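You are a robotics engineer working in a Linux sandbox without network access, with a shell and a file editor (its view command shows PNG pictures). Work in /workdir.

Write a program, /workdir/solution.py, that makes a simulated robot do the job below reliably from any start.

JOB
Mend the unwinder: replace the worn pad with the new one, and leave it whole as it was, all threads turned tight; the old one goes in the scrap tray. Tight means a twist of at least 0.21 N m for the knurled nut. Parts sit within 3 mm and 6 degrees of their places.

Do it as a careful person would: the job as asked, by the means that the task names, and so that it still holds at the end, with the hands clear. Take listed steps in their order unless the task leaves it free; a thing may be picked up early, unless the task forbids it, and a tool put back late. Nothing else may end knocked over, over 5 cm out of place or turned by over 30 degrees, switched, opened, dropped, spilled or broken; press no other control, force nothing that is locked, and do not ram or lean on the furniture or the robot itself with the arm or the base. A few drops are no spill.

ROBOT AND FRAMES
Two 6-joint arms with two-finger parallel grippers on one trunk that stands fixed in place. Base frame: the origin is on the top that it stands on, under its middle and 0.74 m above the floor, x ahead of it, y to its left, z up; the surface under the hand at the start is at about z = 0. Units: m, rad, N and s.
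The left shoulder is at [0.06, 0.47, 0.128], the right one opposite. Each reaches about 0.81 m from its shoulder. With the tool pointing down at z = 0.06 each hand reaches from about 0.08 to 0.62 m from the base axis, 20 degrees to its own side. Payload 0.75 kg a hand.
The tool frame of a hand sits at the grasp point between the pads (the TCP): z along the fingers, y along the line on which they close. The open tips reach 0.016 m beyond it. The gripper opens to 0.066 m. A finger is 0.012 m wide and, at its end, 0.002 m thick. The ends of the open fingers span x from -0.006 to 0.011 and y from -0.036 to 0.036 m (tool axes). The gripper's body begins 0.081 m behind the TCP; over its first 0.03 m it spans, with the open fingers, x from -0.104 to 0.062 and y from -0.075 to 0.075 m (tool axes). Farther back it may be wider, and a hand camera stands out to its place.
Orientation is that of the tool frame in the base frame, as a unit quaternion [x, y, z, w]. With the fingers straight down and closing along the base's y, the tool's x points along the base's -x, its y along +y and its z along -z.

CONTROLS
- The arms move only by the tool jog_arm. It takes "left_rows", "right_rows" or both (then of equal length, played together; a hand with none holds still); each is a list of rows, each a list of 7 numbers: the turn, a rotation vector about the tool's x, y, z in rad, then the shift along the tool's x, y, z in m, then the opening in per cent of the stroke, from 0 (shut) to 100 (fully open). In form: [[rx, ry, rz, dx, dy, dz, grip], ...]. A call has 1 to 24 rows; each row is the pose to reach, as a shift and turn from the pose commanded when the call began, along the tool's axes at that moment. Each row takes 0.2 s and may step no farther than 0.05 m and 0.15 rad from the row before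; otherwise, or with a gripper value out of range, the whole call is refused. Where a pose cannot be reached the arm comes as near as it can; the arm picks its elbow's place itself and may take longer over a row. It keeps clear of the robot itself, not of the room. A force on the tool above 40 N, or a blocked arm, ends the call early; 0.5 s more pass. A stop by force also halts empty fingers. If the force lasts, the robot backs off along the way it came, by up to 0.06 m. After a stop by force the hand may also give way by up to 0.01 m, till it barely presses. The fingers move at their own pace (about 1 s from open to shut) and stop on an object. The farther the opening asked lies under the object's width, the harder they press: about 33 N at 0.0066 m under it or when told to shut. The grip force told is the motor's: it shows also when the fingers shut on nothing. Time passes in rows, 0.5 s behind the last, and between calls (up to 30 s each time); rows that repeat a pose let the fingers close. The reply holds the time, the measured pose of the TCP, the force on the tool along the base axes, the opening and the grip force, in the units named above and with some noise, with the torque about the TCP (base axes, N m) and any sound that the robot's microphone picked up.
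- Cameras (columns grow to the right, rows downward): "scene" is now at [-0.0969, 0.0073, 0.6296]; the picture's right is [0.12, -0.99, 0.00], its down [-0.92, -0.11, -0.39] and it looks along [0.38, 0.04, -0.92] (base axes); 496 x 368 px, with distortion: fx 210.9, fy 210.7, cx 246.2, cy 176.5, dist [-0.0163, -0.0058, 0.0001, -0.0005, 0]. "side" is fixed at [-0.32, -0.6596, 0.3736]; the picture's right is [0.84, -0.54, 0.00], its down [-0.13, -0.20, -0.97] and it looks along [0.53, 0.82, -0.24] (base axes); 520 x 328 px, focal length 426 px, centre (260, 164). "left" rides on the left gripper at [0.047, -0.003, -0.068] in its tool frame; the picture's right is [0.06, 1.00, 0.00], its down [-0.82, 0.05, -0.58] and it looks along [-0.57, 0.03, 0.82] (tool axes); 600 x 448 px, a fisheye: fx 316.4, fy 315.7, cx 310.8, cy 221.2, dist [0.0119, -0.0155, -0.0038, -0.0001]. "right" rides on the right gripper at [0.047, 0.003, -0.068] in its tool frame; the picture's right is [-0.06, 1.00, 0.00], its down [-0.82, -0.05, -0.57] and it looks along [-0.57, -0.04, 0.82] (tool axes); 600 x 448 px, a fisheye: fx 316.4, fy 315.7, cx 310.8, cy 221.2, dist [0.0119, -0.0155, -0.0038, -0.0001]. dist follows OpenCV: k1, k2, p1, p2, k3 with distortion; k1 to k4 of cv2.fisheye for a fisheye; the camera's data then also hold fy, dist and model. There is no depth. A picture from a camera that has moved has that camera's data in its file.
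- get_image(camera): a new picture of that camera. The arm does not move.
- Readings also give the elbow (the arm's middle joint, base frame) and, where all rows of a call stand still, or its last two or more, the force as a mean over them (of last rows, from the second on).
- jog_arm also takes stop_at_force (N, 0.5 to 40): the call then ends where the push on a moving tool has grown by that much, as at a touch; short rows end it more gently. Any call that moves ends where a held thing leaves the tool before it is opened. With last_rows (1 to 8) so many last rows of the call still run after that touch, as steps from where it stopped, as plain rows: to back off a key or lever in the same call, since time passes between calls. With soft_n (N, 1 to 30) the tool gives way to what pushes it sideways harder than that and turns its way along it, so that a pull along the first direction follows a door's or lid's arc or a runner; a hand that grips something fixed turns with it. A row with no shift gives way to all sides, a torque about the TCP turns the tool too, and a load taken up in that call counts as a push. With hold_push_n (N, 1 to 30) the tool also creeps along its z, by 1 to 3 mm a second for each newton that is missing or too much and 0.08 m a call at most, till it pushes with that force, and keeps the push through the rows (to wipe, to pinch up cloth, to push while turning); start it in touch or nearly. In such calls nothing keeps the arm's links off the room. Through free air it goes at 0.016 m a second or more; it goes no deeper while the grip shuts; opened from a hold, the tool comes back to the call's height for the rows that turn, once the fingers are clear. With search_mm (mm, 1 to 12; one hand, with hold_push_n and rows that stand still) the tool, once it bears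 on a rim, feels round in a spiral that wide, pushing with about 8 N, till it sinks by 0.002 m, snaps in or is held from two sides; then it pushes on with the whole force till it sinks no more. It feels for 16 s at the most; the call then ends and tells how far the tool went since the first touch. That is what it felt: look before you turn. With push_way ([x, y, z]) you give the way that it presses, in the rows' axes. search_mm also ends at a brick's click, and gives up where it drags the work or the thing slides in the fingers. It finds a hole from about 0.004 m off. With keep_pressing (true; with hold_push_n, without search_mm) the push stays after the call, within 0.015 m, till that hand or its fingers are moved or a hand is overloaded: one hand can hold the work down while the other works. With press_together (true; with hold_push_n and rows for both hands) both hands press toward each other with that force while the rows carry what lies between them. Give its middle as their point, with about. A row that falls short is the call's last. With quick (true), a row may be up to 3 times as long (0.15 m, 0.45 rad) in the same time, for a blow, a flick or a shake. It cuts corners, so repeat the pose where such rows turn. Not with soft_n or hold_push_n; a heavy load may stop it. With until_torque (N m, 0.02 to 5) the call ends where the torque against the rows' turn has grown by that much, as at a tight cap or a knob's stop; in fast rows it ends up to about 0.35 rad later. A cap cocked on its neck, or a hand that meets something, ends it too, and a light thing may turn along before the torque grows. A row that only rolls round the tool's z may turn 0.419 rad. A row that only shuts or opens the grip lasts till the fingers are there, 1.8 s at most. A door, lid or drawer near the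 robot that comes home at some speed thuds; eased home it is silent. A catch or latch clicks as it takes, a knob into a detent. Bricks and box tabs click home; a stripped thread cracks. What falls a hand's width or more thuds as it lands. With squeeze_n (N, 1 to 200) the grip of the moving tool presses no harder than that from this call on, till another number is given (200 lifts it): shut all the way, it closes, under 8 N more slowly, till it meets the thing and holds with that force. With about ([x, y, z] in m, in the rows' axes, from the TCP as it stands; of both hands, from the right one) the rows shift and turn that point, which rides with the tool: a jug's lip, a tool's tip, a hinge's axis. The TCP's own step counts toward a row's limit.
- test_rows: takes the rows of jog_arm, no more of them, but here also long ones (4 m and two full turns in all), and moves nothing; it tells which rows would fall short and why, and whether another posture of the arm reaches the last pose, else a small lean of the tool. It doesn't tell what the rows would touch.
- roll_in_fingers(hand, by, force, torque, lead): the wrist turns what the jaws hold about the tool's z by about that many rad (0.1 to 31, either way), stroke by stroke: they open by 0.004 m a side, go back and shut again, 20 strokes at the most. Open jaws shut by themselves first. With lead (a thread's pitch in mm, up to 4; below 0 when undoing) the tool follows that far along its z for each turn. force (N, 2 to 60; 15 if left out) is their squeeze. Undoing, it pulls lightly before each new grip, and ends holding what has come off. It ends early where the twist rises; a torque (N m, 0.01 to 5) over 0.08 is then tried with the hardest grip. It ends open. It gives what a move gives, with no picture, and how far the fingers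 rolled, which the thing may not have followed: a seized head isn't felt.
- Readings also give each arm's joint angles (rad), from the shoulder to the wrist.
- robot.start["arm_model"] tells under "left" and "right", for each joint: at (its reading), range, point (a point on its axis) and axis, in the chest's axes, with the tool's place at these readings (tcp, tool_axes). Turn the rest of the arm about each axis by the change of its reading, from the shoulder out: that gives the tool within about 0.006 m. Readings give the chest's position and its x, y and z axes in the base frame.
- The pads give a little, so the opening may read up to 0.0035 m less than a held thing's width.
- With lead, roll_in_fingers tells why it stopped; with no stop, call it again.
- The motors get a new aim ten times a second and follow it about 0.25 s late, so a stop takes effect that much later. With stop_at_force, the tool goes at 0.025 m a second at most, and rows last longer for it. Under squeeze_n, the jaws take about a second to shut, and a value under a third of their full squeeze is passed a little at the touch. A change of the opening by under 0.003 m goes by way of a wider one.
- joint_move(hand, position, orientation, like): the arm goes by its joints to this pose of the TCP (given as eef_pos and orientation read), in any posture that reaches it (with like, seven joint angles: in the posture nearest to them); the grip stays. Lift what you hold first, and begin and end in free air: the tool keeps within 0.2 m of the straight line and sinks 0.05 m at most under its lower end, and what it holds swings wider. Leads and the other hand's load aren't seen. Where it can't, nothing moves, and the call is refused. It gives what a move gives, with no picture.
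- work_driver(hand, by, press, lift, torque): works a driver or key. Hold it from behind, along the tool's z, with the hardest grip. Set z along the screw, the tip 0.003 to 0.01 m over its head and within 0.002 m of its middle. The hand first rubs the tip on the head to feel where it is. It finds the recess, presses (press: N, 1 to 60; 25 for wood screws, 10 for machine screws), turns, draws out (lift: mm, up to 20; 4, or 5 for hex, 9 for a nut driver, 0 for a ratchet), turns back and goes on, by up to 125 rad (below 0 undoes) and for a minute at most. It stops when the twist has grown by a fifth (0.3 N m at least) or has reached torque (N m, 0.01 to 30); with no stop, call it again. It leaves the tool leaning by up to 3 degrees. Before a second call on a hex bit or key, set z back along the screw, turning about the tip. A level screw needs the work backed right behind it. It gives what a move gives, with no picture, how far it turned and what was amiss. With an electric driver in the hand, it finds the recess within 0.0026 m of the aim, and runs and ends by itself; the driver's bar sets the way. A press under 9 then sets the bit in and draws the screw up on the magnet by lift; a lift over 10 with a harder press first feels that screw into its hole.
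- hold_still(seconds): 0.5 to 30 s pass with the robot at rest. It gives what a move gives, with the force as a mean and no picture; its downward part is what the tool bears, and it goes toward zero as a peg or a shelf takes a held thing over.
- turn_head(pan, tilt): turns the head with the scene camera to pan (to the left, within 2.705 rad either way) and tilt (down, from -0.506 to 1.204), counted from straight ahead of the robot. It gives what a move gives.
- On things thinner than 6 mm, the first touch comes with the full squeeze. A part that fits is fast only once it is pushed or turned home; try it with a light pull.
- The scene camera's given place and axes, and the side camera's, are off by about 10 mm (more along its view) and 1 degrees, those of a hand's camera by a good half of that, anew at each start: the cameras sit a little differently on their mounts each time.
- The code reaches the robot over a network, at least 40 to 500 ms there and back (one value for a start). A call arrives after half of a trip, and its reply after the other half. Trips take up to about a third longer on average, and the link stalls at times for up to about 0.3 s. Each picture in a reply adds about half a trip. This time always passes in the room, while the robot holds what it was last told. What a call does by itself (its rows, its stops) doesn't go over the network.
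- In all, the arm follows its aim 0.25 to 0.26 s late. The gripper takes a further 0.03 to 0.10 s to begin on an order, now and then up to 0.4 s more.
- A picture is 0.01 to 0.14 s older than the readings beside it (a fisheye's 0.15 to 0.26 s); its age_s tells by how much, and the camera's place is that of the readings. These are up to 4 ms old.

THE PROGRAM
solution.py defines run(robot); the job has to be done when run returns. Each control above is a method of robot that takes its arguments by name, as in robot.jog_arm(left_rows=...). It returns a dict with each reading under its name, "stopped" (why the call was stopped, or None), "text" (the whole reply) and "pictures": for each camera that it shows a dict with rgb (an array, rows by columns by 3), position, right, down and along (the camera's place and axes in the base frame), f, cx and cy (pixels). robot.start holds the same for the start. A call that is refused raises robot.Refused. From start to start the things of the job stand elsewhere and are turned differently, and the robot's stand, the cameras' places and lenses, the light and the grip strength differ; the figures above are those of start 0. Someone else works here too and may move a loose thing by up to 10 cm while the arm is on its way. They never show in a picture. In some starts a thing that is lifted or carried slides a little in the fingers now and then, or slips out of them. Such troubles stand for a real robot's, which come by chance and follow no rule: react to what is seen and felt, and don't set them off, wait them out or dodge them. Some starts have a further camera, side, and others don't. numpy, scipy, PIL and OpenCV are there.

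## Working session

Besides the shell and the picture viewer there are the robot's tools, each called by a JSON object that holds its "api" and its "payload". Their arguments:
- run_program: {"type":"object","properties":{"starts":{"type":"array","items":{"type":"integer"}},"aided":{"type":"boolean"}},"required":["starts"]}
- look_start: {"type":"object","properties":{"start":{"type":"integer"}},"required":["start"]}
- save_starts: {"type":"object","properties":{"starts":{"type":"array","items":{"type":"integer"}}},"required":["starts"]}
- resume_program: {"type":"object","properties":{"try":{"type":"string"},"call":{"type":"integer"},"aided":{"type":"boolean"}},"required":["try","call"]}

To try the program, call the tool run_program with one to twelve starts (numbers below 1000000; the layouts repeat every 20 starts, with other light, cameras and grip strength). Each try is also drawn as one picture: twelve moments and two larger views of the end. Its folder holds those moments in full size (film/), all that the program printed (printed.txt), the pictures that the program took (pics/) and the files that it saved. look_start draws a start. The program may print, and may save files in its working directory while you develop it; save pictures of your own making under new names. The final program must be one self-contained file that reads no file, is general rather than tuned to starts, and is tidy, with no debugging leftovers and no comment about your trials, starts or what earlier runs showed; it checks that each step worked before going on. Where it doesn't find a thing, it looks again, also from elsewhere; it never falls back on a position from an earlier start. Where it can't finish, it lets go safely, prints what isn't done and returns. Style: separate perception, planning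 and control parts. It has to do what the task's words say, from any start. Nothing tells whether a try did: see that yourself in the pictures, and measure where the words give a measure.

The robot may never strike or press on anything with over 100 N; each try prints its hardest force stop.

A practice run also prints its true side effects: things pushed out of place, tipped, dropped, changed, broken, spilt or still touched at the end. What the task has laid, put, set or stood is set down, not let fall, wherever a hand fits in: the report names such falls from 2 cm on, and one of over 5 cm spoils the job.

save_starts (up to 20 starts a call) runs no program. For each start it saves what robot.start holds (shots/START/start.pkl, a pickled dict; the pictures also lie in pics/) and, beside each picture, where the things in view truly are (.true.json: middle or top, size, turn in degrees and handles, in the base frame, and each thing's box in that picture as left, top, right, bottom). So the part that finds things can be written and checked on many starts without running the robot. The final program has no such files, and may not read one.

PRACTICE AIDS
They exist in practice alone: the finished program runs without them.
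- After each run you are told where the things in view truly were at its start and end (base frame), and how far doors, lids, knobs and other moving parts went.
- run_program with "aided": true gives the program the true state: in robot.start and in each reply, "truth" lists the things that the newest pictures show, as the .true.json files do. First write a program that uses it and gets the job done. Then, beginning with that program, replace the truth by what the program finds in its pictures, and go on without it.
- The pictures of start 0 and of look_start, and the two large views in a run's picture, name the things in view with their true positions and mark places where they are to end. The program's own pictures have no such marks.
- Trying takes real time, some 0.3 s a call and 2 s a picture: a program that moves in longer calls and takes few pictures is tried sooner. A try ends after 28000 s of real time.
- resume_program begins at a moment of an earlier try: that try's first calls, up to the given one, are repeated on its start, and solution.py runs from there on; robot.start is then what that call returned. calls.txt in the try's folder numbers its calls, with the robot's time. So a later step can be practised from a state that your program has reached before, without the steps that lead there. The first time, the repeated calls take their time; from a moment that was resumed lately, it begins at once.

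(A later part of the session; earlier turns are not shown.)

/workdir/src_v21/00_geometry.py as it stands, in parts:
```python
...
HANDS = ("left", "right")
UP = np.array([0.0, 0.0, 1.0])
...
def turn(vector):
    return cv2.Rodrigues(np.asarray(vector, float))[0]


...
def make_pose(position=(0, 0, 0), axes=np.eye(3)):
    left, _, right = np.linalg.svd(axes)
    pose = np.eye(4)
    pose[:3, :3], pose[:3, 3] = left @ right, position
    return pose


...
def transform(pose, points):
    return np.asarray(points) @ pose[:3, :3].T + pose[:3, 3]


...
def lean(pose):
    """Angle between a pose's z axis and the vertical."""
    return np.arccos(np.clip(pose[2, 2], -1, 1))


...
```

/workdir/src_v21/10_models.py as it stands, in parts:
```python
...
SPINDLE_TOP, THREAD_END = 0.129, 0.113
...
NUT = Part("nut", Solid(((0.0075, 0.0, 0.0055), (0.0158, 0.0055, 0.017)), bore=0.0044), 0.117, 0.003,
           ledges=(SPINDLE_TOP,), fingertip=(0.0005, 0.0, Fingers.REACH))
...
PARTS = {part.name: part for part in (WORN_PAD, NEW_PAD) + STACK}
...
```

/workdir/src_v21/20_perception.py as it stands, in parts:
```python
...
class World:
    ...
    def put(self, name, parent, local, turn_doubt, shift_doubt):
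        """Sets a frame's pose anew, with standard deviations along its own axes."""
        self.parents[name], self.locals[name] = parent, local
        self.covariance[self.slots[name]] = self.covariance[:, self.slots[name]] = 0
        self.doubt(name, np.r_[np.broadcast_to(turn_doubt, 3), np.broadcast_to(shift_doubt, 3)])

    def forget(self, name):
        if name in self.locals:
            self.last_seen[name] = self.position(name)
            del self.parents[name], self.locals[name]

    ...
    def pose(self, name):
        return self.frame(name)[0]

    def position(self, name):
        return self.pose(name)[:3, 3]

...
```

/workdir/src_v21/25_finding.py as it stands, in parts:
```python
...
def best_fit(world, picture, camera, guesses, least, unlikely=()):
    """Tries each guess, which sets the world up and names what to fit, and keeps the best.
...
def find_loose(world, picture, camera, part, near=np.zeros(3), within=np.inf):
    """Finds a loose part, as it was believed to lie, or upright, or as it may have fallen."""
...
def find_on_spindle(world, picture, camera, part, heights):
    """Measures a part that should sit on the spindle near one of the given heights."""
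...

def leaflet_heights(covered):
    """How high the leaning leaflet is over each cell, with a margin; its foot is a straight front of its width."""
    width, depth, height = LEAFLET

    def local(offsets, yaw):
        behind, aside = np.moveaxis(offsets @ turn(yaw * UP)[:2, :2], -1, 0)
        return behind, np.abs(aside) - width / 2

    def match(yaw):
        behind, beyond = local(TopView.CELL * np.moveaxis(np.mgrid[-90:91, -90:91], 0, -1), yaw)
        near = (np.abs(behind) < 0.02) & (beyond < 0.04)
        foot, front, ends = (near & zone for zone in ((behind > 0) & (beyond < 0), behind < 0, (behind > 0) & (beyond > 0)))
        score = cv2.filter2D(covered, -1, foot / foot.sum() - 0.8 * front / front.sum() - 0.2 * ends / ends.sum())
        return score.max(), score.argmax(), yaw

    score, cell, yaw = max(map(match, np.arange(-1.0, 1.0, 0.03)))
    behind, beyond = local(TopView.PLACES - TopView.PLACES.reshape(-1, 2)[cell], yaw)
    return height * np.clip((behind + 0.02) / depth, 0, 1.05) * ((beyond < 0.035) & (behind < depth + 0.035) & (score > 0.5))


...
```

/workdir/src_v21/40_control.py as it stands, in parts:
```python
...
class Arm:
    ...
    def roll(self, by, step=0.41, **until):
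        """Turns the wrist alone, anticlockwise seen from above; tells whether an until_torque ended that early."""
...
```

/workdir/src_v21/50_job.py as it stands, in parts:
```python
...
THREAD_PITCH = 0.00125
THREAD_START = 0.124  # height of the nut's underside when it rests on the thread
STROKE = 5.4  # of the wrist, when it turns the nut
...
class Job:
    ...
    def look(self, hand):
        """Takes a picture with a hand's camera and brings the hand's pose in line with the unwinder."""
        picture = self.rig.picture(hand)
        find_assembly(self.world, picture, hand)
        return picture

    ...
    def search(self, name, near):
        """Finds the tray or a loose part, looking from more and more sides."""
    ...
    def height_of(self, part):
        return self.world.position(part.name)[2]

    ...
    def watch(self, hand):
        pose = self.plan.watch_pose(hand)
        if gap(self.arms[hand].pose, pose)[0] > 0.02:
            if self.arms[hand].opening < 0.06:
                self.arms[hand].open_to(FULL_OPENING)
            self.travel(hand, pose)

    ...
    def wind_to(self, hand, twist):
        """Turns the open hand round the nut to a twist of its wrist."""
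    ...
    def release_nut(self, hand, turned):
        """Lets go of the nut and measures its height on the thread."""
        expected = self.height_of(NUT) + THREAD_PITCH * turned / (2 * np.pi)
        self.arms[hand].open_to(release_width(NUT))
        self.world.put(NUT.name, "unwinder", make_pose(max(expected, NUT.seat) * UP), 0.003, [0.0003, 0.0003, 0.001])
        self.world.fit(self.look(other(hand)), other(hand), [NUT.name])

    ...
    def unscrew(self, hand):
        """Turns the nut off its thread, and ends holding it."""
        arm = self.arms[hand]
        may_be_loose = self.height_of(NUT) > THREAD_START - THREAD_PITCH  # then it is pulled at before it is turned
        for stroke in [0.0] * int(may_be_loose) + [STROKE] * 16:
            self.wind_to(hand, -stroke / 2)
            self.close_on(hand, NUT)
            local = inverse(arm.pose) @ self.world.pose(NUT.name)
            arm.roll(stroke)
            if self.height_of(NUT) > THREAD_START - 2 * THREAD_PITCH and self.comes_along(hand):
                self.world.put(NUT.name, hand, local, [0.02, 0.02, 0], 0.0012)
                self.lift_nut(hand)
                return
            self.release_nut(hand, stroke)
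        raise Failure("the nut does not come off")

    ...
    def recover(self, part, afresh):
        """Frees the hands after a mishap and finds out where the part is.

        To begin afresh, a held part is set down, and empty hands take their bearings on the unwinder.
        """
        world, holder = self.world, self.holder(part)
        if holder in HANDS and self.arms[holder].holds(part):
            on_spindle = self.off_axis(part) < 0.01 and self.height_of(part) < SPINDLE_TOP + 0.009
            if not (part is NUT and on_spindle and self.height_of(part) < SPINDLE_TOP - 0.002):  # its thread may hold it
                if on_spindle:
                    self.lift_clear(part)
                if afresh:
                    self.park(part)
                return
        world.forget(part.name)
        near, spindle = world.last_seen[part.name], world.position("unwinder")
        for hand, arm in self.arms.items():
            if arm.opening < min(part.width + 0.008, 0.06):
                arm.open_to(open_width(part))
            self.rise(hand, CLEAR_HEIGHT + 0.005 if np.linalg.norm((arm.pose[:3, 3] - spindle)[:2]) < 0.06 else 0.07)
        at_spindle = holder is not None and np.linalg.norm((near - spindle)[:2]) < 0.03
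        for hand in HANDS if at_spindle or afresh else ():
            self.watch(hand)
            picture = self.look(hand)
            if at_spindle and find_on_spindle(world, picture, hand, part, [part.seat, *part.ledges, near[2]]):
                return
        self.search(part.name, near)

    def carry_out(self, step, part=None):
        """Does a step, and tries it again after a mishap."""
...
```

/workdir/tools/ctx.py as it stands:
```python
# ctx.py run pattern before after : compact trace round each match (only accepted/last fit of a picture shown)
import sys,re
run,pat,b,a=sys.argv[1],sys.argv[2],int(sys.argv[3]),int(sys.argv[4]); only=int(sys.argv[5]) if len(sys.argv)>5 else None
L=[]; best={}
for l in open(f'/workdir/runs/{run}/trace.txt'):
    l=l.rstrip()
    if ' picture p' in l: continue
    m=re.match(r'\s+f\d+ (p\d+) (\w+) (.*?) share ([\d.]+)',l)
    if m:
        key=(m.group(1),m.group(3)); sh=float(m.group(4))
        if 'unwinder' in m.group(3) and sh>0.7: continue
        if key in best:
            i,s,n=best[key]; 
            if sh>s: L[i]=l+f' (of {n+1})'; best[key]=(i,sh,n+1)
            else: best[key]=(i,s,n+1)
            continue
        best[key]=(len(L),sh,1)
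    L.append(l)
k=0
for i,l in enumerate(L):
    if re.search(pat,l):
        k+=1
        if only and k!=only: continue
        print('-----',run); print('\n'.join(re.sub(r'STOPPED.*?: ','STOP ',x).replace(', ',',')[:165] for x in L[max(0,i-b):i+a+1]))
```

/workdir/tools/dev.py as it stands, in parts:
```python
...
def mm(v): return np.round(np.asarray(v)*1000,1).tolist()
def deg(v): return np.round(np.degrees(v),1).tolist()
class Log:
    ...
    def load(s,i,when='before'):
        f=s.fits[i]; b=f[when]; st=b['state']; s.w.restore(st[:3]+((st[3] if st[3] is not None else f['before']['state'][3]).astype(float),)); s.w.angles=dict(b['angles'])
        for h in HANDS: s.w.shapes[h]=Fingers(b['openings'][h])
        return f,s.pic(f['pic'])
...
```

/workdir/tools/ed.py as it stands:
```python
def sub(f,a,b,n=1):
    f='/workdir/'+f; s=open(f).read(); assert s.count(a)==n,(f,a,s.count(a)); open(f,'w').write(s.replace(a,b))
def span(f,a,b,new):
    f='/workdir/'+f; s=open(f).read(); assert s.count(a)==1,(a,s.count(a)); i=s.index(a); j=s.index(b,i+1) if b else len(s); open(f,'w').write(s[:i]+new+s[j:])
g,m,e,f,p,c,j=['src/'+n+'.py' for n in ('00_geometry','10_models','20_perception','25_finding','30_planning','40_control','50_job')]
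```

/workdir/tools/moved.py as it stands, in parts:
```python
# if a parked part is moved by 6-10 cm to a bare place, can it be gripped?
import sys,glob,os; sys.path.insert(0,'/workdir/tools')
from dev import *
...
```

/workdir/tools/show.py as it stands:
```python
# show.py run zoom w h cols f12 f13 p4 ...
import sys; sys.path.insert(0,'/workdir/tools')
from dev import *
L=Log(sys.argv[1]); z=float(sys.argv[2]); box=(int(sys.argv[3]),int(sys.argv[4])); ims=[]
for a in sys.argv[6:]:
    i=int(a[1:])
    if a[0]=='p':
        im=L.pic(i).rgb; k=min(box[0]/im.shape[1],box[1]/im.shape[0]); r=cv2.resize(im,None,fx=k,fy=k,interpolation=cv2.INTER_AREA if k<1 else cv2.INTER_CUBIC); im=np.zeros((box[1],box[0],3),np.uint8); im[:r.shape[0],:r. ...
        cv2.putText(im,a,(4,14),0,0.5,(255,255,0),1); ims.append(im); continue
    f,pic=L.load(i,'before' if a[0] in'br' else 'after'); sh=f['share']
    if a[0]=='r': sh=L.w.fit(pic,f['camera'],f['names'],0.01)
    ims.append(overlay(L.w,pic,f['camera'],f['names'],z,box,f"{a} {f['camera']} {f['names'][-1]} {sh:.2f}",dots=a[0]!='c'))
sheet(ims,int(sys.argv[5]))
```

```bash
cd /workdir && python3 tools/ctx.py 031_start234 'nut is not where it was' 0 42 1; python3 tools/show.py 031_start234 2 400 330 3 f33 f36 f48 f62 f63 f64
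```

```text
----- 031_start234
!! Mishap the nut is not where it was
== recover nut
== search nut
#116 t=253.9  left 12 at [132.4,143.3,170.8] yaw -76.8 lean 5.9 open 50.0 F [-0.5,-4.2,1.2] Mz 0.02
    f76 p31 left nut share 0.48 moved 0.0 0.0 mid [195.0,-93.0,15.8] tilt [-57.3,0.0] true ([139.0,54.0,133.0],30,-148.0) (of 12)
#118 t=260.8  left 12 at [80.8,111.7,167.5] yaw -37.7 lean 5.8 open 50.0 F [-0.6,1.3,-1.7] Mz 0.07
    f129 p32 left nut share 0.45 moved 0.0 0.0 mid [276.0,-36.0,15.8] tilt [-49.6,28.6] true ([139.0,54.0,133.0],30,-148.0) (of 8)
#120 t=266.9  left 19 at [195.2,134.8,169.7] yaw -117.1 lean 6.3 open 50.0 F [0.3,1.2,-1.5] Mz -0.01
#122 t=272.9  left 21 at [213.7,405.0,321.8] yaw -23.6 lean 2.8 open 50.0 F [3.8,-2.3,4.6] Mz -0.08
#123 t=275.4  left 8 at [220.4,472.3,317.9] yaw 0.3 lean 1.5 open 50.0 F [3.1,-1.6,2.8] Mz 0.06
    f136 p34 scene nut share 0.93 moved 0.9 0.0 mid [161.2,56.8,92.8] tilt [0.0,0.0] true ([139.0,54.0,133.0],30,-148.0)
== pick_up nut table
#125 t=277.8  left 3 at [220.4,472.3,317.9] yaw 0.3 lean 1.5 open 50.0 F [2.1,-1.9,1.5] Mz 0.09
#126 t=283.0  left 21 at [156.5,91.9,314.4] yaw -117.6 lean 0.8 open 50.0 F [-1.7,11.0,-9.3] Mz 0.09
#127 t=285.7  left 9 at [149.2,54.0,177.5] yaw -129.7 lean 1.1 open 50.0 F [-0.3,-1.3,-0.1] Mz -0.09
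    f137 p35 left nut share 0.76 moved 26.2 2.7 mid [161.0,59.3,92.8] tilt [0.0,0.0] true ([139.0,54.0,133.0],30,-148.0)
#129 t=288.6  left 5 at [163.7,58.7,132.4] yaw -127.6 lean 0.3 open 50.0 F [2.1,-4.7,1.4] Mz -0.04
    f138 p36 left nut share 0.52 moved 1.0 0.1 mid [160.8,59.4,92.8] tilt [0.0,0.0] true ([139.0,54.0,133.0],30,-148.0)
#131 t=290.9  left 4 at [161.9,58.1,129.0] yaw -127.7 lean 0.6 open 50.0 F [1.5,-4.5,1.9] Mz -0.07
#132 t=292.6  left 4 at [161.1,61.3,125.0] yaw -127.7 lean 0.3 open 50.0 F [-1.0,2.2,-2.2] Mz -0.01
#133 t=294.2  left 4 at [160.4,60.1,125.0] yaw -128.0 lean 0.6 open 50.0 F [0.2,-1.6,-1.0] Mz 0.05
#134 t=296.5  left 7 at [161.4,59.9,104.8] yaw -127.8 lean 0.2 open 50.0 F [0.6,-0.5,-1.6] Mz -0.13
    f139 p37 left nut share 0.37 moved 1.5 0.2 mid [160.2,60.0,92.8] tilt [0.0,0.0] true ([139.0,54.0,133.0],30,-148.0)
#136 t=298.8  left 4 at [159.9,59.6,104.4] yaw -128.0 lean 0.6 open 50.0 F [-0.9,5.0,-2.5] Mz -0.1
#137 t=300.7  left 3 at [160.3,59.7,104.3] yaw -128.0 lean 0.5 open 31.3 F [-0.8,4.3,0.7] Mz 0.01
#138 t=303.1  left 7 at [160.5,58.6,129.5] yaw -128.0 lean 0.3 open 31.3 F [0.4,-5.5,0.0] Mz 0.02
    f141 p38 left unwinder+++++ share 0.40 moved 25.0 2.5 (of 2)
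    f148 p38 left nut share 0.60 moved 3.0 6.5 mid [141.9,51.6,157.7] tilt [4.3,18.3] true ([138.0,55.0,159.0],30,-148.0) (of 6)
    f154 p39 right nut share 0.00 moved 0.0 0.0 mid [141.9,51.6,157.7] tilt [4.3,18.3] true ([138.0,55.0,159.0],30,-148.0)
== park nut
#142 t=312.2  left 15 at [190.0,280.1,61.9] yaw -146.5 lean 14.9 open 31.3 F [3.6,-1.5,0.4] Mz -0.09
    f160 p41 left nut share 0.81 moved 2.4 11.9 mid [191.6,281.4,52.1] tilt [-1.9,10.5] true ([184.0,286.0,51.0],14,-163.0) (of 6)
#144 t=316.9  left 9 at [190.8,278.6,29.4] yaw -146.6 lean 23.5 open 31.3 F [0.8,-0.1,-1.4] Mz -0.02
#145 t=319.2  left 7 at [191.4,279.1,21.1] yaw -146.5 lean 23.6 open 31.2 F [-4.2,3.2,13.5] Mz -0.06
#146 t=321.3  left 3 at [189.8,281.5,22.5] yaw -146.2 lean 24.4 open 41.1 F [-1.8,1.7,7.5] Mz 0.01
#147 t=323.7  left 8 at [190.0,283.6,75.9] yaw -146.0 lean 24.1 open 42.1 F [-2.3,5.5,-0.2] Mz 0.01
    f166 p42 left nut share 1.00 moved 1.0 0.0 mid [192.2,282.6,8.5] tilt [0.0,0.0] true ([185.0,287.0,9.0],0,-163.0)
== draw_off sleeve unwinder
#149 t=329.8  right 21 at [119.5,-107.4,182.5] yaw 81.4 lean 41.4 open 65.9 F [0.0,-0.1,2.5] Mz 0.06
#150 t=331.5  right 4 at [119.6,-108.6,150.4] yaw 81.2 lean 41.5 open 65.9 F [-0.4,3.3,-1.5] Mz -0.08
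#151 t=333.0  left 3 at [190.9,282.7,75.9] yaw -146.0 lean 24.2 open 39.2 F [-1.5,4.0,1.5] Mz -0.05
#152 t=337.9  left 20 at [144.3,41.6,167.3] yaw -79.0 lean 1.0 open 39.2 F [0.3,-3.2,0.0] Mz 0.01
#154 t=340.5  left 5 at [147.4,43.7,146.9] yaw -78.4 lean 0.1 open 39.2 F [0.5,-2.5,-1.2] Mz -0.08
```

View /workdir/view/a.png

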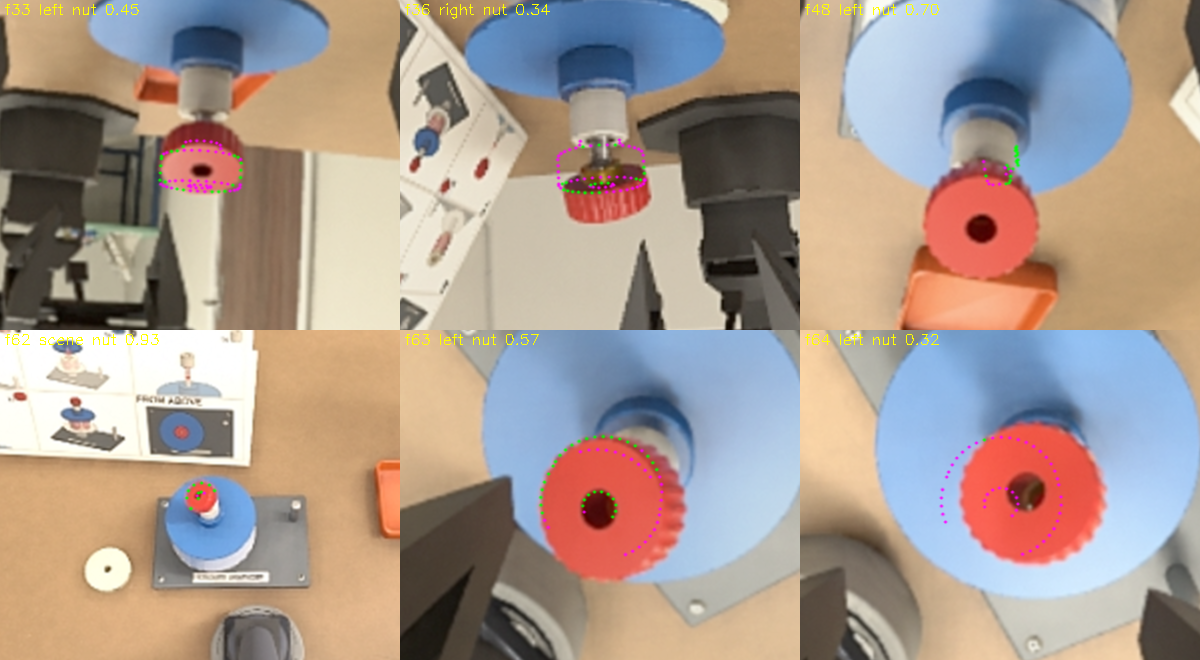

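```bash
cd /workdir && cat > /tmp/e.py <<'E'
import sys; sys.path.insert(0,'tools')
from ed import *
span(j,'''        may_be_loose =''','''            self.wind_to(hand, -stroke / 2)''','''        near_end = self.height_of(NUT) > THREAD_START - 2 * THREAD_PITCH  # it may lie loose there, or catch when turned
        gently = {"step": 0.12, "until_torque": 0.15} if near_end else {}
        for stroke in [0.0] * int(near_end) + [STROKE] * 16:
''')
sub(j,'arm.roll(stroke)','arm.roll(stroke, **gently)')
sub(j,'self.release_nut(hand, stroke)','self.release_nut(hand, arm.twist + stroke / 2)')
sub(f,'''def leaflet_heights(covered):''','''def find_perched(world, picture, camera, part):
    """Finds a part that has fallen on the spindle's tip and hangs there aslant."""
    def guess(yaw):
        tip = world.position("unwinder") + (SPINDLE_TOP - 0.004) * UP
        world.put(part.name, None, make_pose(tip, turn(yaw * UP) @ turn([0, 0.4, 0])), [0.15, 0.15, 0], 0.002)
        return [part.name]

    return best_fit(world, picture, camera, [partial(guess, yaw) for yaw in np.arange(6) * np.pi / 3], 0.7)


def leaflet_heights(covered):''')
span(j,'''        at_spindle = holder is not None''','''        self.search(part.name, near)

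    def carry_out''','''        at_spindle = np.linalg.norm((near - spindle)[:2]) < 0.03
        for hand in HANDS if at_spindle or afresh else ():
            self.watch(hand)
            view = world, self.look(hand), hand, part
            if at_spindle and (find_on_spindle(*view, [part.seat, *part.ledges, near[2]]) or find_perched(*view)):
                return
''')
E
python3 /tmp/e.py; cat > /tmp/t.py <<'E'
import sys; sys.path.insert(0,'/workdir/tools')
from dev import *
L=Log('031_start234'); w=L.w
for i in (33,36):
    f,pic=L.load(i,'before'); w.forget('nut'); s=[]; f0=w.fit
    w.fit=lambda *a:(s.append(round(f0(*a),2)),s[-1])[1]
    ok=find_perched(w,pic,f['camera'],NUT); w.fit=f0
    print(ok,s,ok and (mm(transform(w.pose('nut'),0.0085*UP)-w.position('unwinder')),deg(w.pose('nut')[:2,2]),deg(lean(w.pose('nut')))))
    if ok:
        for k in (63,64,137):
            loc=w.locals['nut']; g,pic2=L.load(k,'before'); w.put('nut',None,loc,[.05,.05,0],0.001)
            ok2=find_loose(w,pic2,'left',NUT,loc[:3,3],0.12); print('  again',ok2,mm(w.position('nut')-loc[:3,3]),deg(lean(w.pose('nut')))); w.locals['nut']=loc
# false positives: the part is not there
for run in ('026_start222','026_start227','026_start216'):
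    L=Log(run); w=L.w; out={}
    for i,f in enumerate(L.fits):
        if len(f['names'])==1 and f['a']==(0.55,) and f['names'][0]!='nut':
            order=['new pad','platter','roll','flange','sleeve','nut']; nxt=order[order.index(f['names'][0])+1]
            f,pic=L.load(i,'after'); w.forget(nxt); s=[]; f0=w.fit
            w.fit=lambda *a:(s.append(round(f0(*a),2)),s[-1])[1]
            find_perched(w,pic,f['camera'],PARTS[nxt]); w.fit=f0; out[nxt]=float(max(s))
    print(out)
E
OMP_NUM_THREADS=1 python3 /tmp/t.py
```

```text
True [np.float64(0.39), np.float64(0.99)] ([-0.8, 3.9, 133.5], [-2.4, 26.6], 27.8)
  again True [-0.0, -0.5, -0.1] 29.0
  again True [10.7, 2.1, -0.9] 28.4
  again True [2.9, 0.0, -0.2] 28.9
True [np.float64(0.31), np.float64(0.94)] ([-0.5, 4.3, 133.4], [-3.8, 27.6], 29.1)
  again True [-0.0, -0.6, -0.1] 29.9
  again True [10.6, 1.9, -0.9] 29.5
  again True [2.9, 0.0, -0.2] 30.4
{'roll': 0.54, 'platter': 0.18, 'flange': 0.46, 'sleeve': 0.36, 'nut': 0.43}
{'platter': 0.2, 'roll': 0.61, 'flange': 0.21, 'sleeve': 0.22, 'nut': 0.21}
{'platter': 0.25, 'roll': 0.25, 'flange': 0.24, 'sleeve': 0.61, 'nut': 0.44}
```

```bash
cd /workdir && ls && wc -l src/*.py && cat tools/build.sh
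```

```text
exp
pics
runs
shots
solution.py
src
src_v12
src_v13
src_v14
src_v15
src_v16
src_v17
src_v18
src_v19
src_v20
src_v21
start0
tools
view
  159 src/00_geometry.py
  226 src/10_models.py
  278 src/20_perception.py
  285 src/25_finding.py
  227 src/30_planning.py
  191 src/40_control.py
  573 src/50_job.py
 1939 total
#!/bin/bash
# build.sh exp/e4.py | dev | final
cd /workdir
case $1 in
 final) cat src/*.py > solution.py;;
 dev) cat src/*.py $2 tools/shim.py > solution.py;;
 *) cat $(ls src/*.py | grep -v 50_) $1 tools/shim.py > solution.py;;
esac
python3 -c "import ast;ast.parse(open('solution.py').read())"
```

```bash
cd /workdir && cat src/50_job.py
```

```text
# =============================================================== the job

THREAD_PITCH = 0.00125
THREAD_START = 0.124  # height of the nut's underside when it rests on the thread
STROKE = 5.4  # of the wrist, when it turns the nut
TIGHT, AIMED_TWIST = 0.21, 0.35
CLEAR_HEIGHT = SPINDLE_TOP + 0.018  # for fingertips and loads that pass over the spindle


class Job:
    """The steps of the repair; each checks its own result."""

    def __init__(self, robot):
        self.rig = Rig(robot)
        self.world, self.arms = self.rig.world, self.rig.arms
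        self.plan = None

    # ---- looking

    def scene_picture(self, pan=None):
        """Takes a picture with the scene camera, after turning the head if a pan is given."""
        if pan is not None:
            self.rig.call("turn_head", None, pan=pan, tilt=1.15)
        picture = self.rig.picture("scene")
        if pan is not None:
            self.world.put("scene camera", None, picture.told_pose, 0.017, 0.01)
        return picture

    def look(self, hand):
        """Takes a picture with a hand's camera and brings the hand's pose in line with the unwinder."""
        picture = self.rig.picture(hand)
        find_assembly(self.world, picture, hand)
        return picture

    def survey(self):
        """Calibrates the hands' cameras and finds the unwinder, the tray, the new pad and the free table."""
        for hand, arm in self.arms.items():
            arm.move(rest_pose(arm.kinematics))
            for width in (0.02, FULL_OPENING):
                arm.open_to(width)
                self.world.fit(self.rig.picture(hand), hand, [hand])
        for pan in (0.0, 0.15, -0.15, 0.4, -0.4):
            picture = self.scene_picture(pan)
            if find_unwinder(self.world, picture, "scene"):
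                break
        else:
            raise Mishap("the unwinder was not found")
        find_tray(self.world, picture, "scene")
        find_loose(self.world, picture, "scene", NEW_PAD)
        self.plan = Planner(self.world, Table(self.world, picture))
        for hand in HANDS:
            for height in (0.06, 0.1, 0.03):
                self.travel(hand, raised(self.plan.watch_pose(hand), height))
                if find_unwinder(self.world, self.rig.picture(hand), hand):
                    break
            else:
                raise Mishap(f"the {hand} hand's camera does not find the unwinder")
            self.watch(hand)
            self.look(hand)
        self.plan.table = Table(self.world, picture)
        self.plan.table.update(self.scene_picture())
        for name in ("tray", NEW_PAD.name):
            if name not in self.world.locals:
                self.search(name, self.world.position("unwinder"))

    def search(self, name, near):
        """Finds the tray or a loose part, looking from more and more sides."""
        def found(camera, within):
            picture = self.rig.picture(camera)
            if name == "tray":
                return find_tray(self.world, picture, camera)
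            return find_loose(self.world, picture, camera, PARTS[name], near, within)

        self.world.forget(name)
        idle = [hand for hand in self.plan.hands_by_reach(near) if not self.world.children(hand)]
        for hands, within in ((idle[:1], 0.16), (idle, 0.7)):
            for hand in hands:
                for pose in self.plan.overlook_poses(hand, near)[:3]:
                    self.make_way(hand, near)
                    self.travel(hand, pose)
                    if found(hand, within):
                        return
            self.withdraw(idle)
            if found("scene", within):
                return
        raise Failure(f"the {name} was not found")

    def follow(self, part):
        """Checks that the part is still held and finds it anew, at the spindle with both hands' cameras."""
        hand = self.holder(part)
        if not self.arms[hand].holds(part):
            raise Mishap(f"the {part.name} has left the fingers")
        at_spindle = self.off_axis(part) < 0.03
        found = find_held(self.world, self.look(hand) if at_spindle else self.rig.picture(hand), part)
        if at_spindle:
            found |= self.world.fit(self.look(other(hand)), other(hand), [part.name], 0.5) >= 0.5
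        if not found:
            raise Mishap(f"the {part.name} is not seen in the fingers")

    def holder(self, part):
        """The hand that has the part, "unwinder", None if it lies loose, or "lost"."""
        return self.world.parents.get(part.name, "lost")

    def height_of(self, part):
        return self.world.position(part.name)[2]

    def off_axis(self, part):
        return np.linalg.norm((self.world.position(part.name) - self.world.position("unwinder"))[:2])

    def is_seated(self, part, camera):
        found = find_on_spindle(self.world, self.look(camera), camera, part, [part.seat])
        return found and abs(self.height_of(part) - part.seat) < 0.002 and lean(self.world.pose(part.name)) < 0.07

    def is_parked(self, part):
        return self.height_of(part) < 0.002 and lean(self.world.pose(part.name)) < 0.12

    def is_in_tray(self, part):
        local = transform(inverse(self.world.pose("tray")), self.world.position(part.name))
        return np.all(np.abs(local[:2]) < np.array(TRAY.slab[1:4:2]) - part.solid.radius + 0.004)

    # ---- moving

    def travel(self, hand, goal):
        route = self.plan.route(hand, goal)
        if route is None:
            raise Mishap(f"the {hand} hand has no clear way to {np.round(goal[:3, 3], 3)}")
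        self.arms[hand].move(*route)

    def watch(self, hand):
        pose = self.plan.watch_pose(hand)
        if gap(self.arms[hand].pose, pose)[0] > 0.02:
            if self.arms[hand].opening < 0.06:
                self.arms[hand].open_to(FULL_OPENING)
            self.travel(hand, pose)

    def make_way(self, hand, position):
        """Takes the other hand away from a place where this one is to work."""
        if np.linalg.norm((self.arms[other(hand)].pose[:3, 3] - position)[:2]) < 0.22:
            self.withdraw([other(hand)])

    def withdraw(self, hands=HANDS):
        for hand in hands:
            rest = rest_pose(self.arms[hand].kinematics)
            if gap(self.arms[hand].pose, rest)[0] > 0.03:
                self.travel(hand, rest)

    def rise(self, hand, height):
        """Lifts the fingertips straight up to a height, and unwinds the wrist."""
        arm = self.arms[hand]
        if arm.pose[2, 3] - Fingers.REACH < height - 0.004:
            arm.move(at_height(arm.pose, height + Fingers.REACH), speed=0.06)
        if abs(arm.twist) > 1.8 and lean(arm.pose) > 3.0:
            arm.roll(-arm.twist)

    def on_axis(self, part, height, yaw):
        return carrying_pose(self.world, part, self.world.position("unwinder") + height * UP, yaw)

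    # ---- gripping

    def reach_round(self, hand, part, axes, find):
        """Brings the open fingers down round a part from just above it; find looks for it anew."""
        def grip():
            return grip_pose(part, self.world.pose(part.name), axes)

        arm = self.arms[hand]
        top = self.height_of(part) + part.solid.depth(np.pi - lean(self.world.pose(part.name)))
        above = top + 0.008 - transform(grip(), part.fingertip)[2]
        arm.move(raised(grip(), above + 0.006), speed=0.07)
        find()
        arm.settle(raised(grip(), above), part.fingertip, 0.0012, 0.003, tries=3)
        arm.move(raised(grip(), 0.002), speed=0.03)
        find()
        arm.settle(grip(), part.fingertip, 0.001)

    def close_on(self, hand, part):
        arm = self.arms[hand]
        arm.open_to(part.width - 0.010)  # far enough for the full squeeze
        if not -0.0045 < arm.opening - part.width < 0.0015:
            raise Mishap(f"the fingers did not close on the {part.name}")

    def attach(self, hand, part):
        """From here on the part is taken to move with the hand, midway between the fingers."""
        local = inverse(self.world.pose(hand)) @ self.world.pose(part.name)
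        local[1, 3] = 0
        self.world.put(part.name, hand, local, [0.02, 0.02, 0], 0.0012)

    def approach(self, part, target):
        """Brings an open hand over a loose part, following it if it has moved; gives the hand and its axes."""
        for _ in range(5):
            hand, axes = self.plan.choose_grip(part, target)
            believed = self.world.pose(part.name)
            self.make_way(hand, believed[:3, 3])
            self.arms[hand].open_to(open_width(part))
            self.travel(hand, hover_pose(grip_pose(part, believed, axes)))
            if not find_loose(self.world, self.rig.picture(hand), hand, part, believed[:3, 3], 0.12):
                break
            seen = self.world.pose(part.name)
            if gap(believed, seen)[0] < 0.005 and believed[:3, 2] @ seen[:3, 2] > 0.99:
                return hand, axes
        raise Mishap(f"the {part.name} is not where it was")

    def pick_up(self, part, target):
        """Lifts a loose part with a hand that can take it to the target."""
        def find():
            if not find_again(self.world, self.rig.picture(hand), hand, part.name):
                raise Mishap(f"the {part.name} is no longer under the hand")

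        hand, axes = self.approach(part, target)
        self.reach_round(hand, part, axes, find)
        self.close_on(hand, part)
        self.attach(hand, part)
        self.arms[hand].move(raised(self.arms[hand].pose, 0.025), speed=0.04)
        self.follow(part)

    def reach_for_top(self, part, target):
        """Puts the hand that is nearer to the target round the topmost part on the spindle, and gives that hand."""
        hand = self.plan.hands_by_reach(self.world.position(target))[0]
        yaw = self.plan.spindle_yaw(hand, part)
        if yaw is None:
            raise Failure(f"the {hand} hand cannot reach the spindle")
        self.watch(other(hand))
        self.arms[hand].open_to(open_width(part))
        grip = spindle_grip(part, self.world.position(part.name), yaw)
        clear = max(CLEAR_HEIGHT, self.height_of(part) + part.solid.height)
        self.travel(hand, at_height(grip, clear + 0.01 + Fingers.REACH))
        self.look(hand)
        self.reach_round(hand, part, grip[:3, :3], partial(self.look, hand))
        return hand

    def draw_off(self, part, target):
        """Takes the topmost part off the spindle."""
        hand = self.reach_for_top(part, target)
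        if part is NUT:
            self.unscrew(hand)
        else:
            self.close_on(hand, part)
            self.attach(hand, part)
        self.lift_clear(part)

    def lift_clear(self, part):
        arm = self.arms[self.holder(part)]
        for _ in range(3):
            arm.move(self.on_axis(part, CLEAR_HEIGHT, tool_yaw(arm.pose)), speed=0.03, touching=True)
            self.follow(part)
            if self.height_of(part) > SPINDLE_TOP + 0.009:
                return
        raise Mishap(f"the {part.name} does not come clear of the spindle")

    # ---- setting down

    def lower_onto(self, part, position, yaw):
        """Lowers the held part until it bears on what is at the position."""
        arm, goal = self.arms[self.holder(part)], carrying_pose(self.world, part, position, yaw)
        for depth in (0.001, 0.003, 0.005):
            arm.move(raised(goal, -depth), speed=0.02, touching=True)
            if arm.pose[2, 3] < goal[2, 3] + 0.0006 or arm.bears:
                break
        if arm.pose[2, 3] > goal[2, 3] + 0.009:
            raise Mishap(f"the {part.name} cannot be lowered all the way")

    def set_down(self, part, position, yaw):
        """Stands the held part at a position just under it, and lets go."""
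        hand = self.holder(part)
        self.arms[hand].move(carrying_pose(self.world, part, position + 0.012 * UP, yaw), speed=0.05)
        self.lower_onto(part, position, yaw)
        place = transform(self.world.pose(part.name), part.solid.height / 2 * UP) * [1, 1, 0] + position[2] * UP
        self.arms[hand].open_to(release_width(part))
        lay(self.world, part, place)
        self.rise(hand, 0.06)
        if not find_loose(self.world, self.rig.picture(hand), hand, part, place, 0.05):
            raise Mishap(f"the {part.name} is not where it was set down")

    def park(self, part):
        hand = self.holder(part)
        self.plan.table.update(self.scene_picture())
        place, yaw = self.plan.parking_place(hand, part)
        self.travel(hand, carrying_pose(self.world, part, place + 0.04 * UP, yaw))
        self.follow(part)
        self.set_down(part, place, yaw)

    def scrap(self, part):
        def is_over_tray(height, least, leeway):
            place, yaw = self.plan.tray_place(hand, part)
            self.travel(hand, carrying_pose(self.world, part, place + height * UP, yaw))
            return find_again(self.world, self.rig.picture(hand), hand, "tray", least, leeway)

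        hand = self.holder(part)
        find_tray(self.world, self.scene_picture(), "scene")
        if not (is_over_tray(0.1, 0.7, 0.006) and is_over_tray(0.045, 0.6, 0.002)):
            self.withdraw([hand])
            self.search("tray", self.world.position("tray"))
            raise Mishap("the tray is not where it was")
        self.follow(part)
        self.set_down(part, *self.plan.tray_place(hand, part))

    # ---- putting on the spindle

    def pass_ledge(self, part, ledge, yaw):
        """Lowers the held part over a ledge of the spindle, feeling for the way where it catches."""
        def is_past():
            self.follow(part)
            if self.height_of(part) < ledge - 0.0022 and self.off_axis(part) < 0.003:
                return True
            if not is_well_held(self.world, part):
                raise Mishap(f"the {part.name} has swung in the fingers")
            return False

        arm, bore = self.arms[self.holder(part)], self.world.locals[part.name][:3, 3]
        for attempt in range(4):
            if attempt or ledge == part.ledges[0]:
                arm.settle(self.on_axis(part, ledge + 0.005, yaw), bore, 0.0015, 0.002, tries=3)
                self.follow(part)
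                arm.settle(self.on_axis(part, ledge + 0.004, yaw), bore, 0.0007, 0.002)
            arm.move(self.on_axis(part, ledge - 0.006, yaw), speed=0.02, touching=True)
            if is_past():
                return
            if self.off_axis(part) < 0.004:
                arm.feel_down()
                if is_past():
                    return
            arm.move(self.on_axis(part, ledge + 0.006, yaw), speed=0.03, touching=True)
        raise Mishap(f"the {part.name} does not go on the spindle")

    def start_on_spindle(self, part):
        """Brings the held part over the spindle and down past its ledges."""
        hand = self.holder(part)
        arm, yaw = self.arms[hand], self.plan.spindle_yaw(hand, part)
        self.watch(other(hand))
        self.travel(hand, self.on_axis(part, CLEAR_HEIGHT + 0.005, yaw))
        self.follow(part)
        arm.move(self.on_axis(part, SPINDLE_TOP + 0.01, yaw), speed=0.04)
        if part.ledges[0] < SPINDLE_TOP:
            arm.settle(self.on_axis(part, SPINDLE_TOP + 0.008, yaw), part.fingertip, 0.003, 0.004)
            arm.move(self.on_axis(part, part.ledges[0] + 0.01, yaw), speed=0.04)
        for ledge in part.ledges:
            if self.height_of(part) > ledge - 0.004:
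                self.pass_ledge(part, ledge, yaw)

    def slide_home(self, part):
        """Carries a part down the spindle to its seat and lets go."""
        hand = self.holder(part)
        arm, yaw = self.arms[hand], self.plan.spindle_yaw(hand, part)
        while self.height_of(part) > part.seat + 0.018:
            height = max(self.height_of(part) - 0.033, part.seat + 0.006)
            arm.move(self.on_axis(part, height, yaw), speed=0.03, touching=True)
            self.follow(part)
            if self.height_of(part) > height + 0.012:
                raise Mishap(f"the {part.name} sticks on the spindle")
        self.lower_onto(part, self.world.position("unwinder") + part.seat * UP, yaw)
        arm.open_to(release_width(part))
        seat(self.world, part)
        self.rise(hand, CLEAR_HEIGHT + 0.005)
        if not self.is_seated(part, other(hand)):
            raise Mishap(f"the {part.name} does not sit in its place")

    # ---- the nut

    def wind_to(self, hand, twist):
        """Turns the open hand round the nut to a twist of its wrist."""
        def centre(within):
            grip = spindle_grip(NUT, self.world.position(NUT.name), tool_yaw(arm.pose))
            arm.settle(grip, NUT.fingertip, within, 0.002, tries=4)

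        arm = self.arms[hand]
        centre(0.0025)
        arm.roll(twist - arm.twist)
        centre(0.001)

    def release_nut(self, hand, turned):
        """Lets go of the nut and measures its height on the thread."""
        expected = self.height_of(NUT) + THREAD_PITCH * turned / (2 * np.pi)
        self.arms[hand].open_to(release_width(NUT))
        self.world.put(NUT.name, "unwinder", make_pose(max(expected, NUT.seat) * UP), 0.003, [0.0003, 0.0003, 0.001])
        self.world.fit(self.look(other(hand)), other(hand), [NUT.name])

    def comes_along(self, hand):
        """Pulls lightly at what the hand grips, and tells whether it follows."""
        arm = self.arms[hand]
        start = arm.pose
        arm.move(raised(start, 0.008), speed=0.02, touching=True)
        if arm.pose[2, 3] > start[2, 3] + 0.003:
            return True
        arm.move(raised(arm.pose, -0.001), speed=0.02, touching=True)
        return False

    def lift_nut(self, hand):
        """Lifts the loose nut off the spindle and unwinds the wrist."""
        arm = self.arms[hand]
        arm.move(self.on_axis(NUT, SPINDLE_TOP + 0.008, tool_yaw(arm.pose)), speed=0.03, touching=True)
        arm.roll(-arm.twist)

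    def unscrew(self, hand):
        """Turns the nut off its thread, and ends holding it."""
        arm = self.arms[hand]
        near_end = self.height_of(NUT) > THREAD_START - 2 * THREAD_PITCH  # it may lie loose there, or catch when turned
        gently = {"step": 0.12, "until_torque": 0.15} if near_end else {}
        for stroke in [0.0] * int(near_end) + [STROKE] * 16:
            self.wind_to(hand, -stroke / 2)
            self.close_on(hand, NUT)
            local = inverse(arm.pose) @ self.world.pose(NUT.name)
            arm.roll(stroke, **gently)
            if self.height_of(NUT) > THREAD_START - 2 * THREAD_PITCH and self.comes_along(hand):
                self.world.put(NUT.name, hand, local, [0.02, 0.02, 0], 0.0012)
                self.lift_nut(hand)
                return
            self.release_nut(hand, arm.twist + stroke / 2)
        raise Failure("the nut does not come off")

    def start_thread(self, hand):
        """Turns the held nut so that its thread takes, and lets go."""
        arm = self.arms[hand]
        self.lower_onto(NUT, self.world.position("unwinder") + THREAD_START * UP, tool_yaw(arm.pose))
        arm.roll(-STROKE / 2 - arm.twist, step=0.2, until_torque=0.2)
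        if self.comes_along(hand):
            self.lift_nut(hand)
            raise Mishap("the nut does not take the thread")
        self.follow(NUT)
        self.release_nut(hand, 0)

    def run_down(self, hand):
        """Turns the nut down until it meets its seat, slowly over the last turns."""
        arm, stalls = self.arms[hand], 0
        for _ in range(18):
            height = self.height_of(NUT)
            self.wind_to(hand, STROKE / 2)
            self.close_on(hand, NUT)
            resisted = arm.roll(-STROKE, step=0.12 if height < NUT.seat + 2 * THREAD_PITCH else 0.3, until_torque=0.1)
            self.release_nut(hand, arm.twist - STROKE / 2)
            stalls = stalls + 1 if self.height_of(NUT) > height - 0.0004 else 0
            if (resisted or stalls) and self.height_of(NUT) < NUT.seat + 0.001:
                return
            if stalls == 3:
                break
        raise Mishap("the nut binds above its seat")

    def tighten(self, hand):
        """Turns the nut on in small steps, reading the twist beyond the wrist's own friction."""
        def step(angle):
            arm.roll(-angle)
            return arm.torque

        arm = self.arms[hand]
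        self.wind_to(hand, STROKE / 2)
        friction = max(np.mean([step(0.03) for _ in range(4)][1:]), 0.05)
        self.close_on(hand, NUT)
        twists, best = [0.1, 0.1], 0.0
        while best < AIMED_TWIST and arm.twist > -STROKE / 2 and np.sum(np.greater(twists, 0.15)) < 20:
            twists.append(step(0.03 if max(twists[-2:]) > 0.06 else 0.12) - friction)
            best = max(best, np.mean(twists[-3:]))
        self.release_nut(hand, 0)
        self.rise(hand, CLEAR_HEIGHT + 0.005)
        if best < 1.2 * TIGHT or not self.is_seated(NUT, other(hand)):
            raise Mishap("the nut is not tight on its seat")
        print(f"The nut is tight, at about {best:.2f} N m.")

    # ---- the steps, from wherever their part now is

    def take_off(self, part):
        if self.holder(part) == "unwinder":
            self.draw_off(part, "unwinder")
        elif self.holder(part) is None and not self.is_parked(part):
            self.pick_up(part, "table")
        if self.holder(part) in HANDS:
            self.park(part)
        if not self.is_parked(part):
            raise Mishap(f"the {part.name} does not stand upright on the table")

    def throw_out(self, part):
        if self.holder(part) == "unwinder":
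            self.draw_off(part, "tray")
        elif self.holder(part) is None and not self.is_in_tray(part):
            self.pick_up(part, "tray")
        if self.holder(part) in HANDS:
            self.scrap(part)
        if not self.is_in_tray(part):
            raise Mishap(f"the {part.name} is not in the tray")

    def put_on(self, part):
        if self.holder(part) == "unwinder" and self.height_of(part) > part.seat + 0.002:
            self.draw_off(part, "unwinder")
        elif self.holder(part) is None:
            self.pick_up(part, "unwinder")
        hand = self.holder(part)
        if hand in HANDS and not is_well_held(self.world, part):
            self.park(part)
            raise Mishap(f"the {part.name} lay askew in the fingers")
        if hand in HANDS:
            self.start_on_spindle(part)
            self.start_thread(hand) if part is NUT else self.slide_home(part)
        if part is NUT:
            hand = hand if hand in HANDS else self.reach_for_top(part, "unwinder")
            self.run_down(hand)
            self.tighten(hand)

    def inspect_tray(self, part):
        """Sees that the scrapped part still lies in the tray."""
        if self.holder(part) is None:
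            self.withdraw()
            picture, place = self.scene_picture(), self.world.position(part.name)
            if not (find_tray(self.world, picture, "scene") and find_loose(self.world, picture, "scene", part, place, 0.05)):
                self.search("tray", place)
                self.search(part.name, place)
        self.throw_out(part)
        self.withdraw()

    def recover(self, part, afresh):
        """Frees the hands after a mishap and finds out where the part is.

        To begin afresh, a held part is set down, and empty hands take their bearings on the unwinder.
        """
        world, holder = self.world, self.holder(part)
        if holder in HANDS and self.arms[holder].holds(part):
            on_spindle = self.off_axis(part) < 0.01 and self.height_of(part) < SPINDLE_TOP + 0.009
            if not (part is NUT and on_spindle and self.height_of(part) < SPINDLE_TOP - 0.002):  # its thread may hold it
                if on_spindle:
                    self.lift_clear(part)
                if afresh:
                    self.park(part)
                return
        world.forget(part.name)
        near, spindle = world.last_seen[part.name], world.position("unwinder")
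        for hand, arm in self.arms.items():
            if arm.opening < min(part.width + 0.008, 0.06):
                arm.open_to(open_width(part))
            self.rise(hand, CLEAR_HEIGHT + 0.005 if np.linalg.norm((arm.pose[:3, 3] - spindle)[:2]) < 0.06 else 0.07)
        at_spindle = np.linalg.norm((near - spindle)[:2]) < 0.03
        for hand in HANDS if at_spindle or afresh else ():
            self.watch(hand)
            view = world, self.look(hand), hand, part
            if at_spindle and (find_on_spindle(*view, [part.seat, *part.ledges, near[2]]) or find_perched(*view)):
                return
        self.search(part.name, near)

    def carry_out(self, step, part=None):
        """Does a step, and tries it again after a mishap."""
        for attempt in range(10 if part else 3):
            try:
                if attempt and part:
                    self.recover(part, afresh=attempt % 2 == 0)
                return step(part) if part else step()
            except Mishap as mishap:
                print(f"Trying again: {mishap}.")
        raise Failure("no try at it worked")

    def let_go(self):
        """Leaves the hands empty and clear, as far as that can be done."""
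        for hand, arm in self.arms.items():
            with suppress(Exception):
                for part in (PARTS[name] for name in self.world.children(hand)):
                    self.recover(part, afresh=True)
            with suppress(Exception):
                arm.open_to(FULL_OPENING)
                self.rise(hand, CLEAR_HEIGHT + 0.02)
                self.withdraw([hand])


def run(robot):
    job = Job(robot)
    steps = [("find the things", job.survey),
             *((f"take off the {part.name}", job.take_off, part) for part in reversed(STACK)),
             ("put the worn pad in the scrap tray", job.throw_out, WORN_PAD),
             *((f"put on the {part.name}", job.put_on, part) for part in (NEW_PAD, *STACK)),
             ("check the scrap tray and take the hands away", job.inspect_tray, WORN_PAD)]
    try:
        while steps:
            job.carry_out(*steps[0][1:])
            steps.pop(0)
        print("The unwinder is mended, and the worn pad is in the scrap tray.")
    except Exception as failure:  # whatever it was, the hands must let go safely
        job.let_go()
        print(f"Stopped: {failure}. Not done: {'; '.join(step[0] for step in steps)}.")
```

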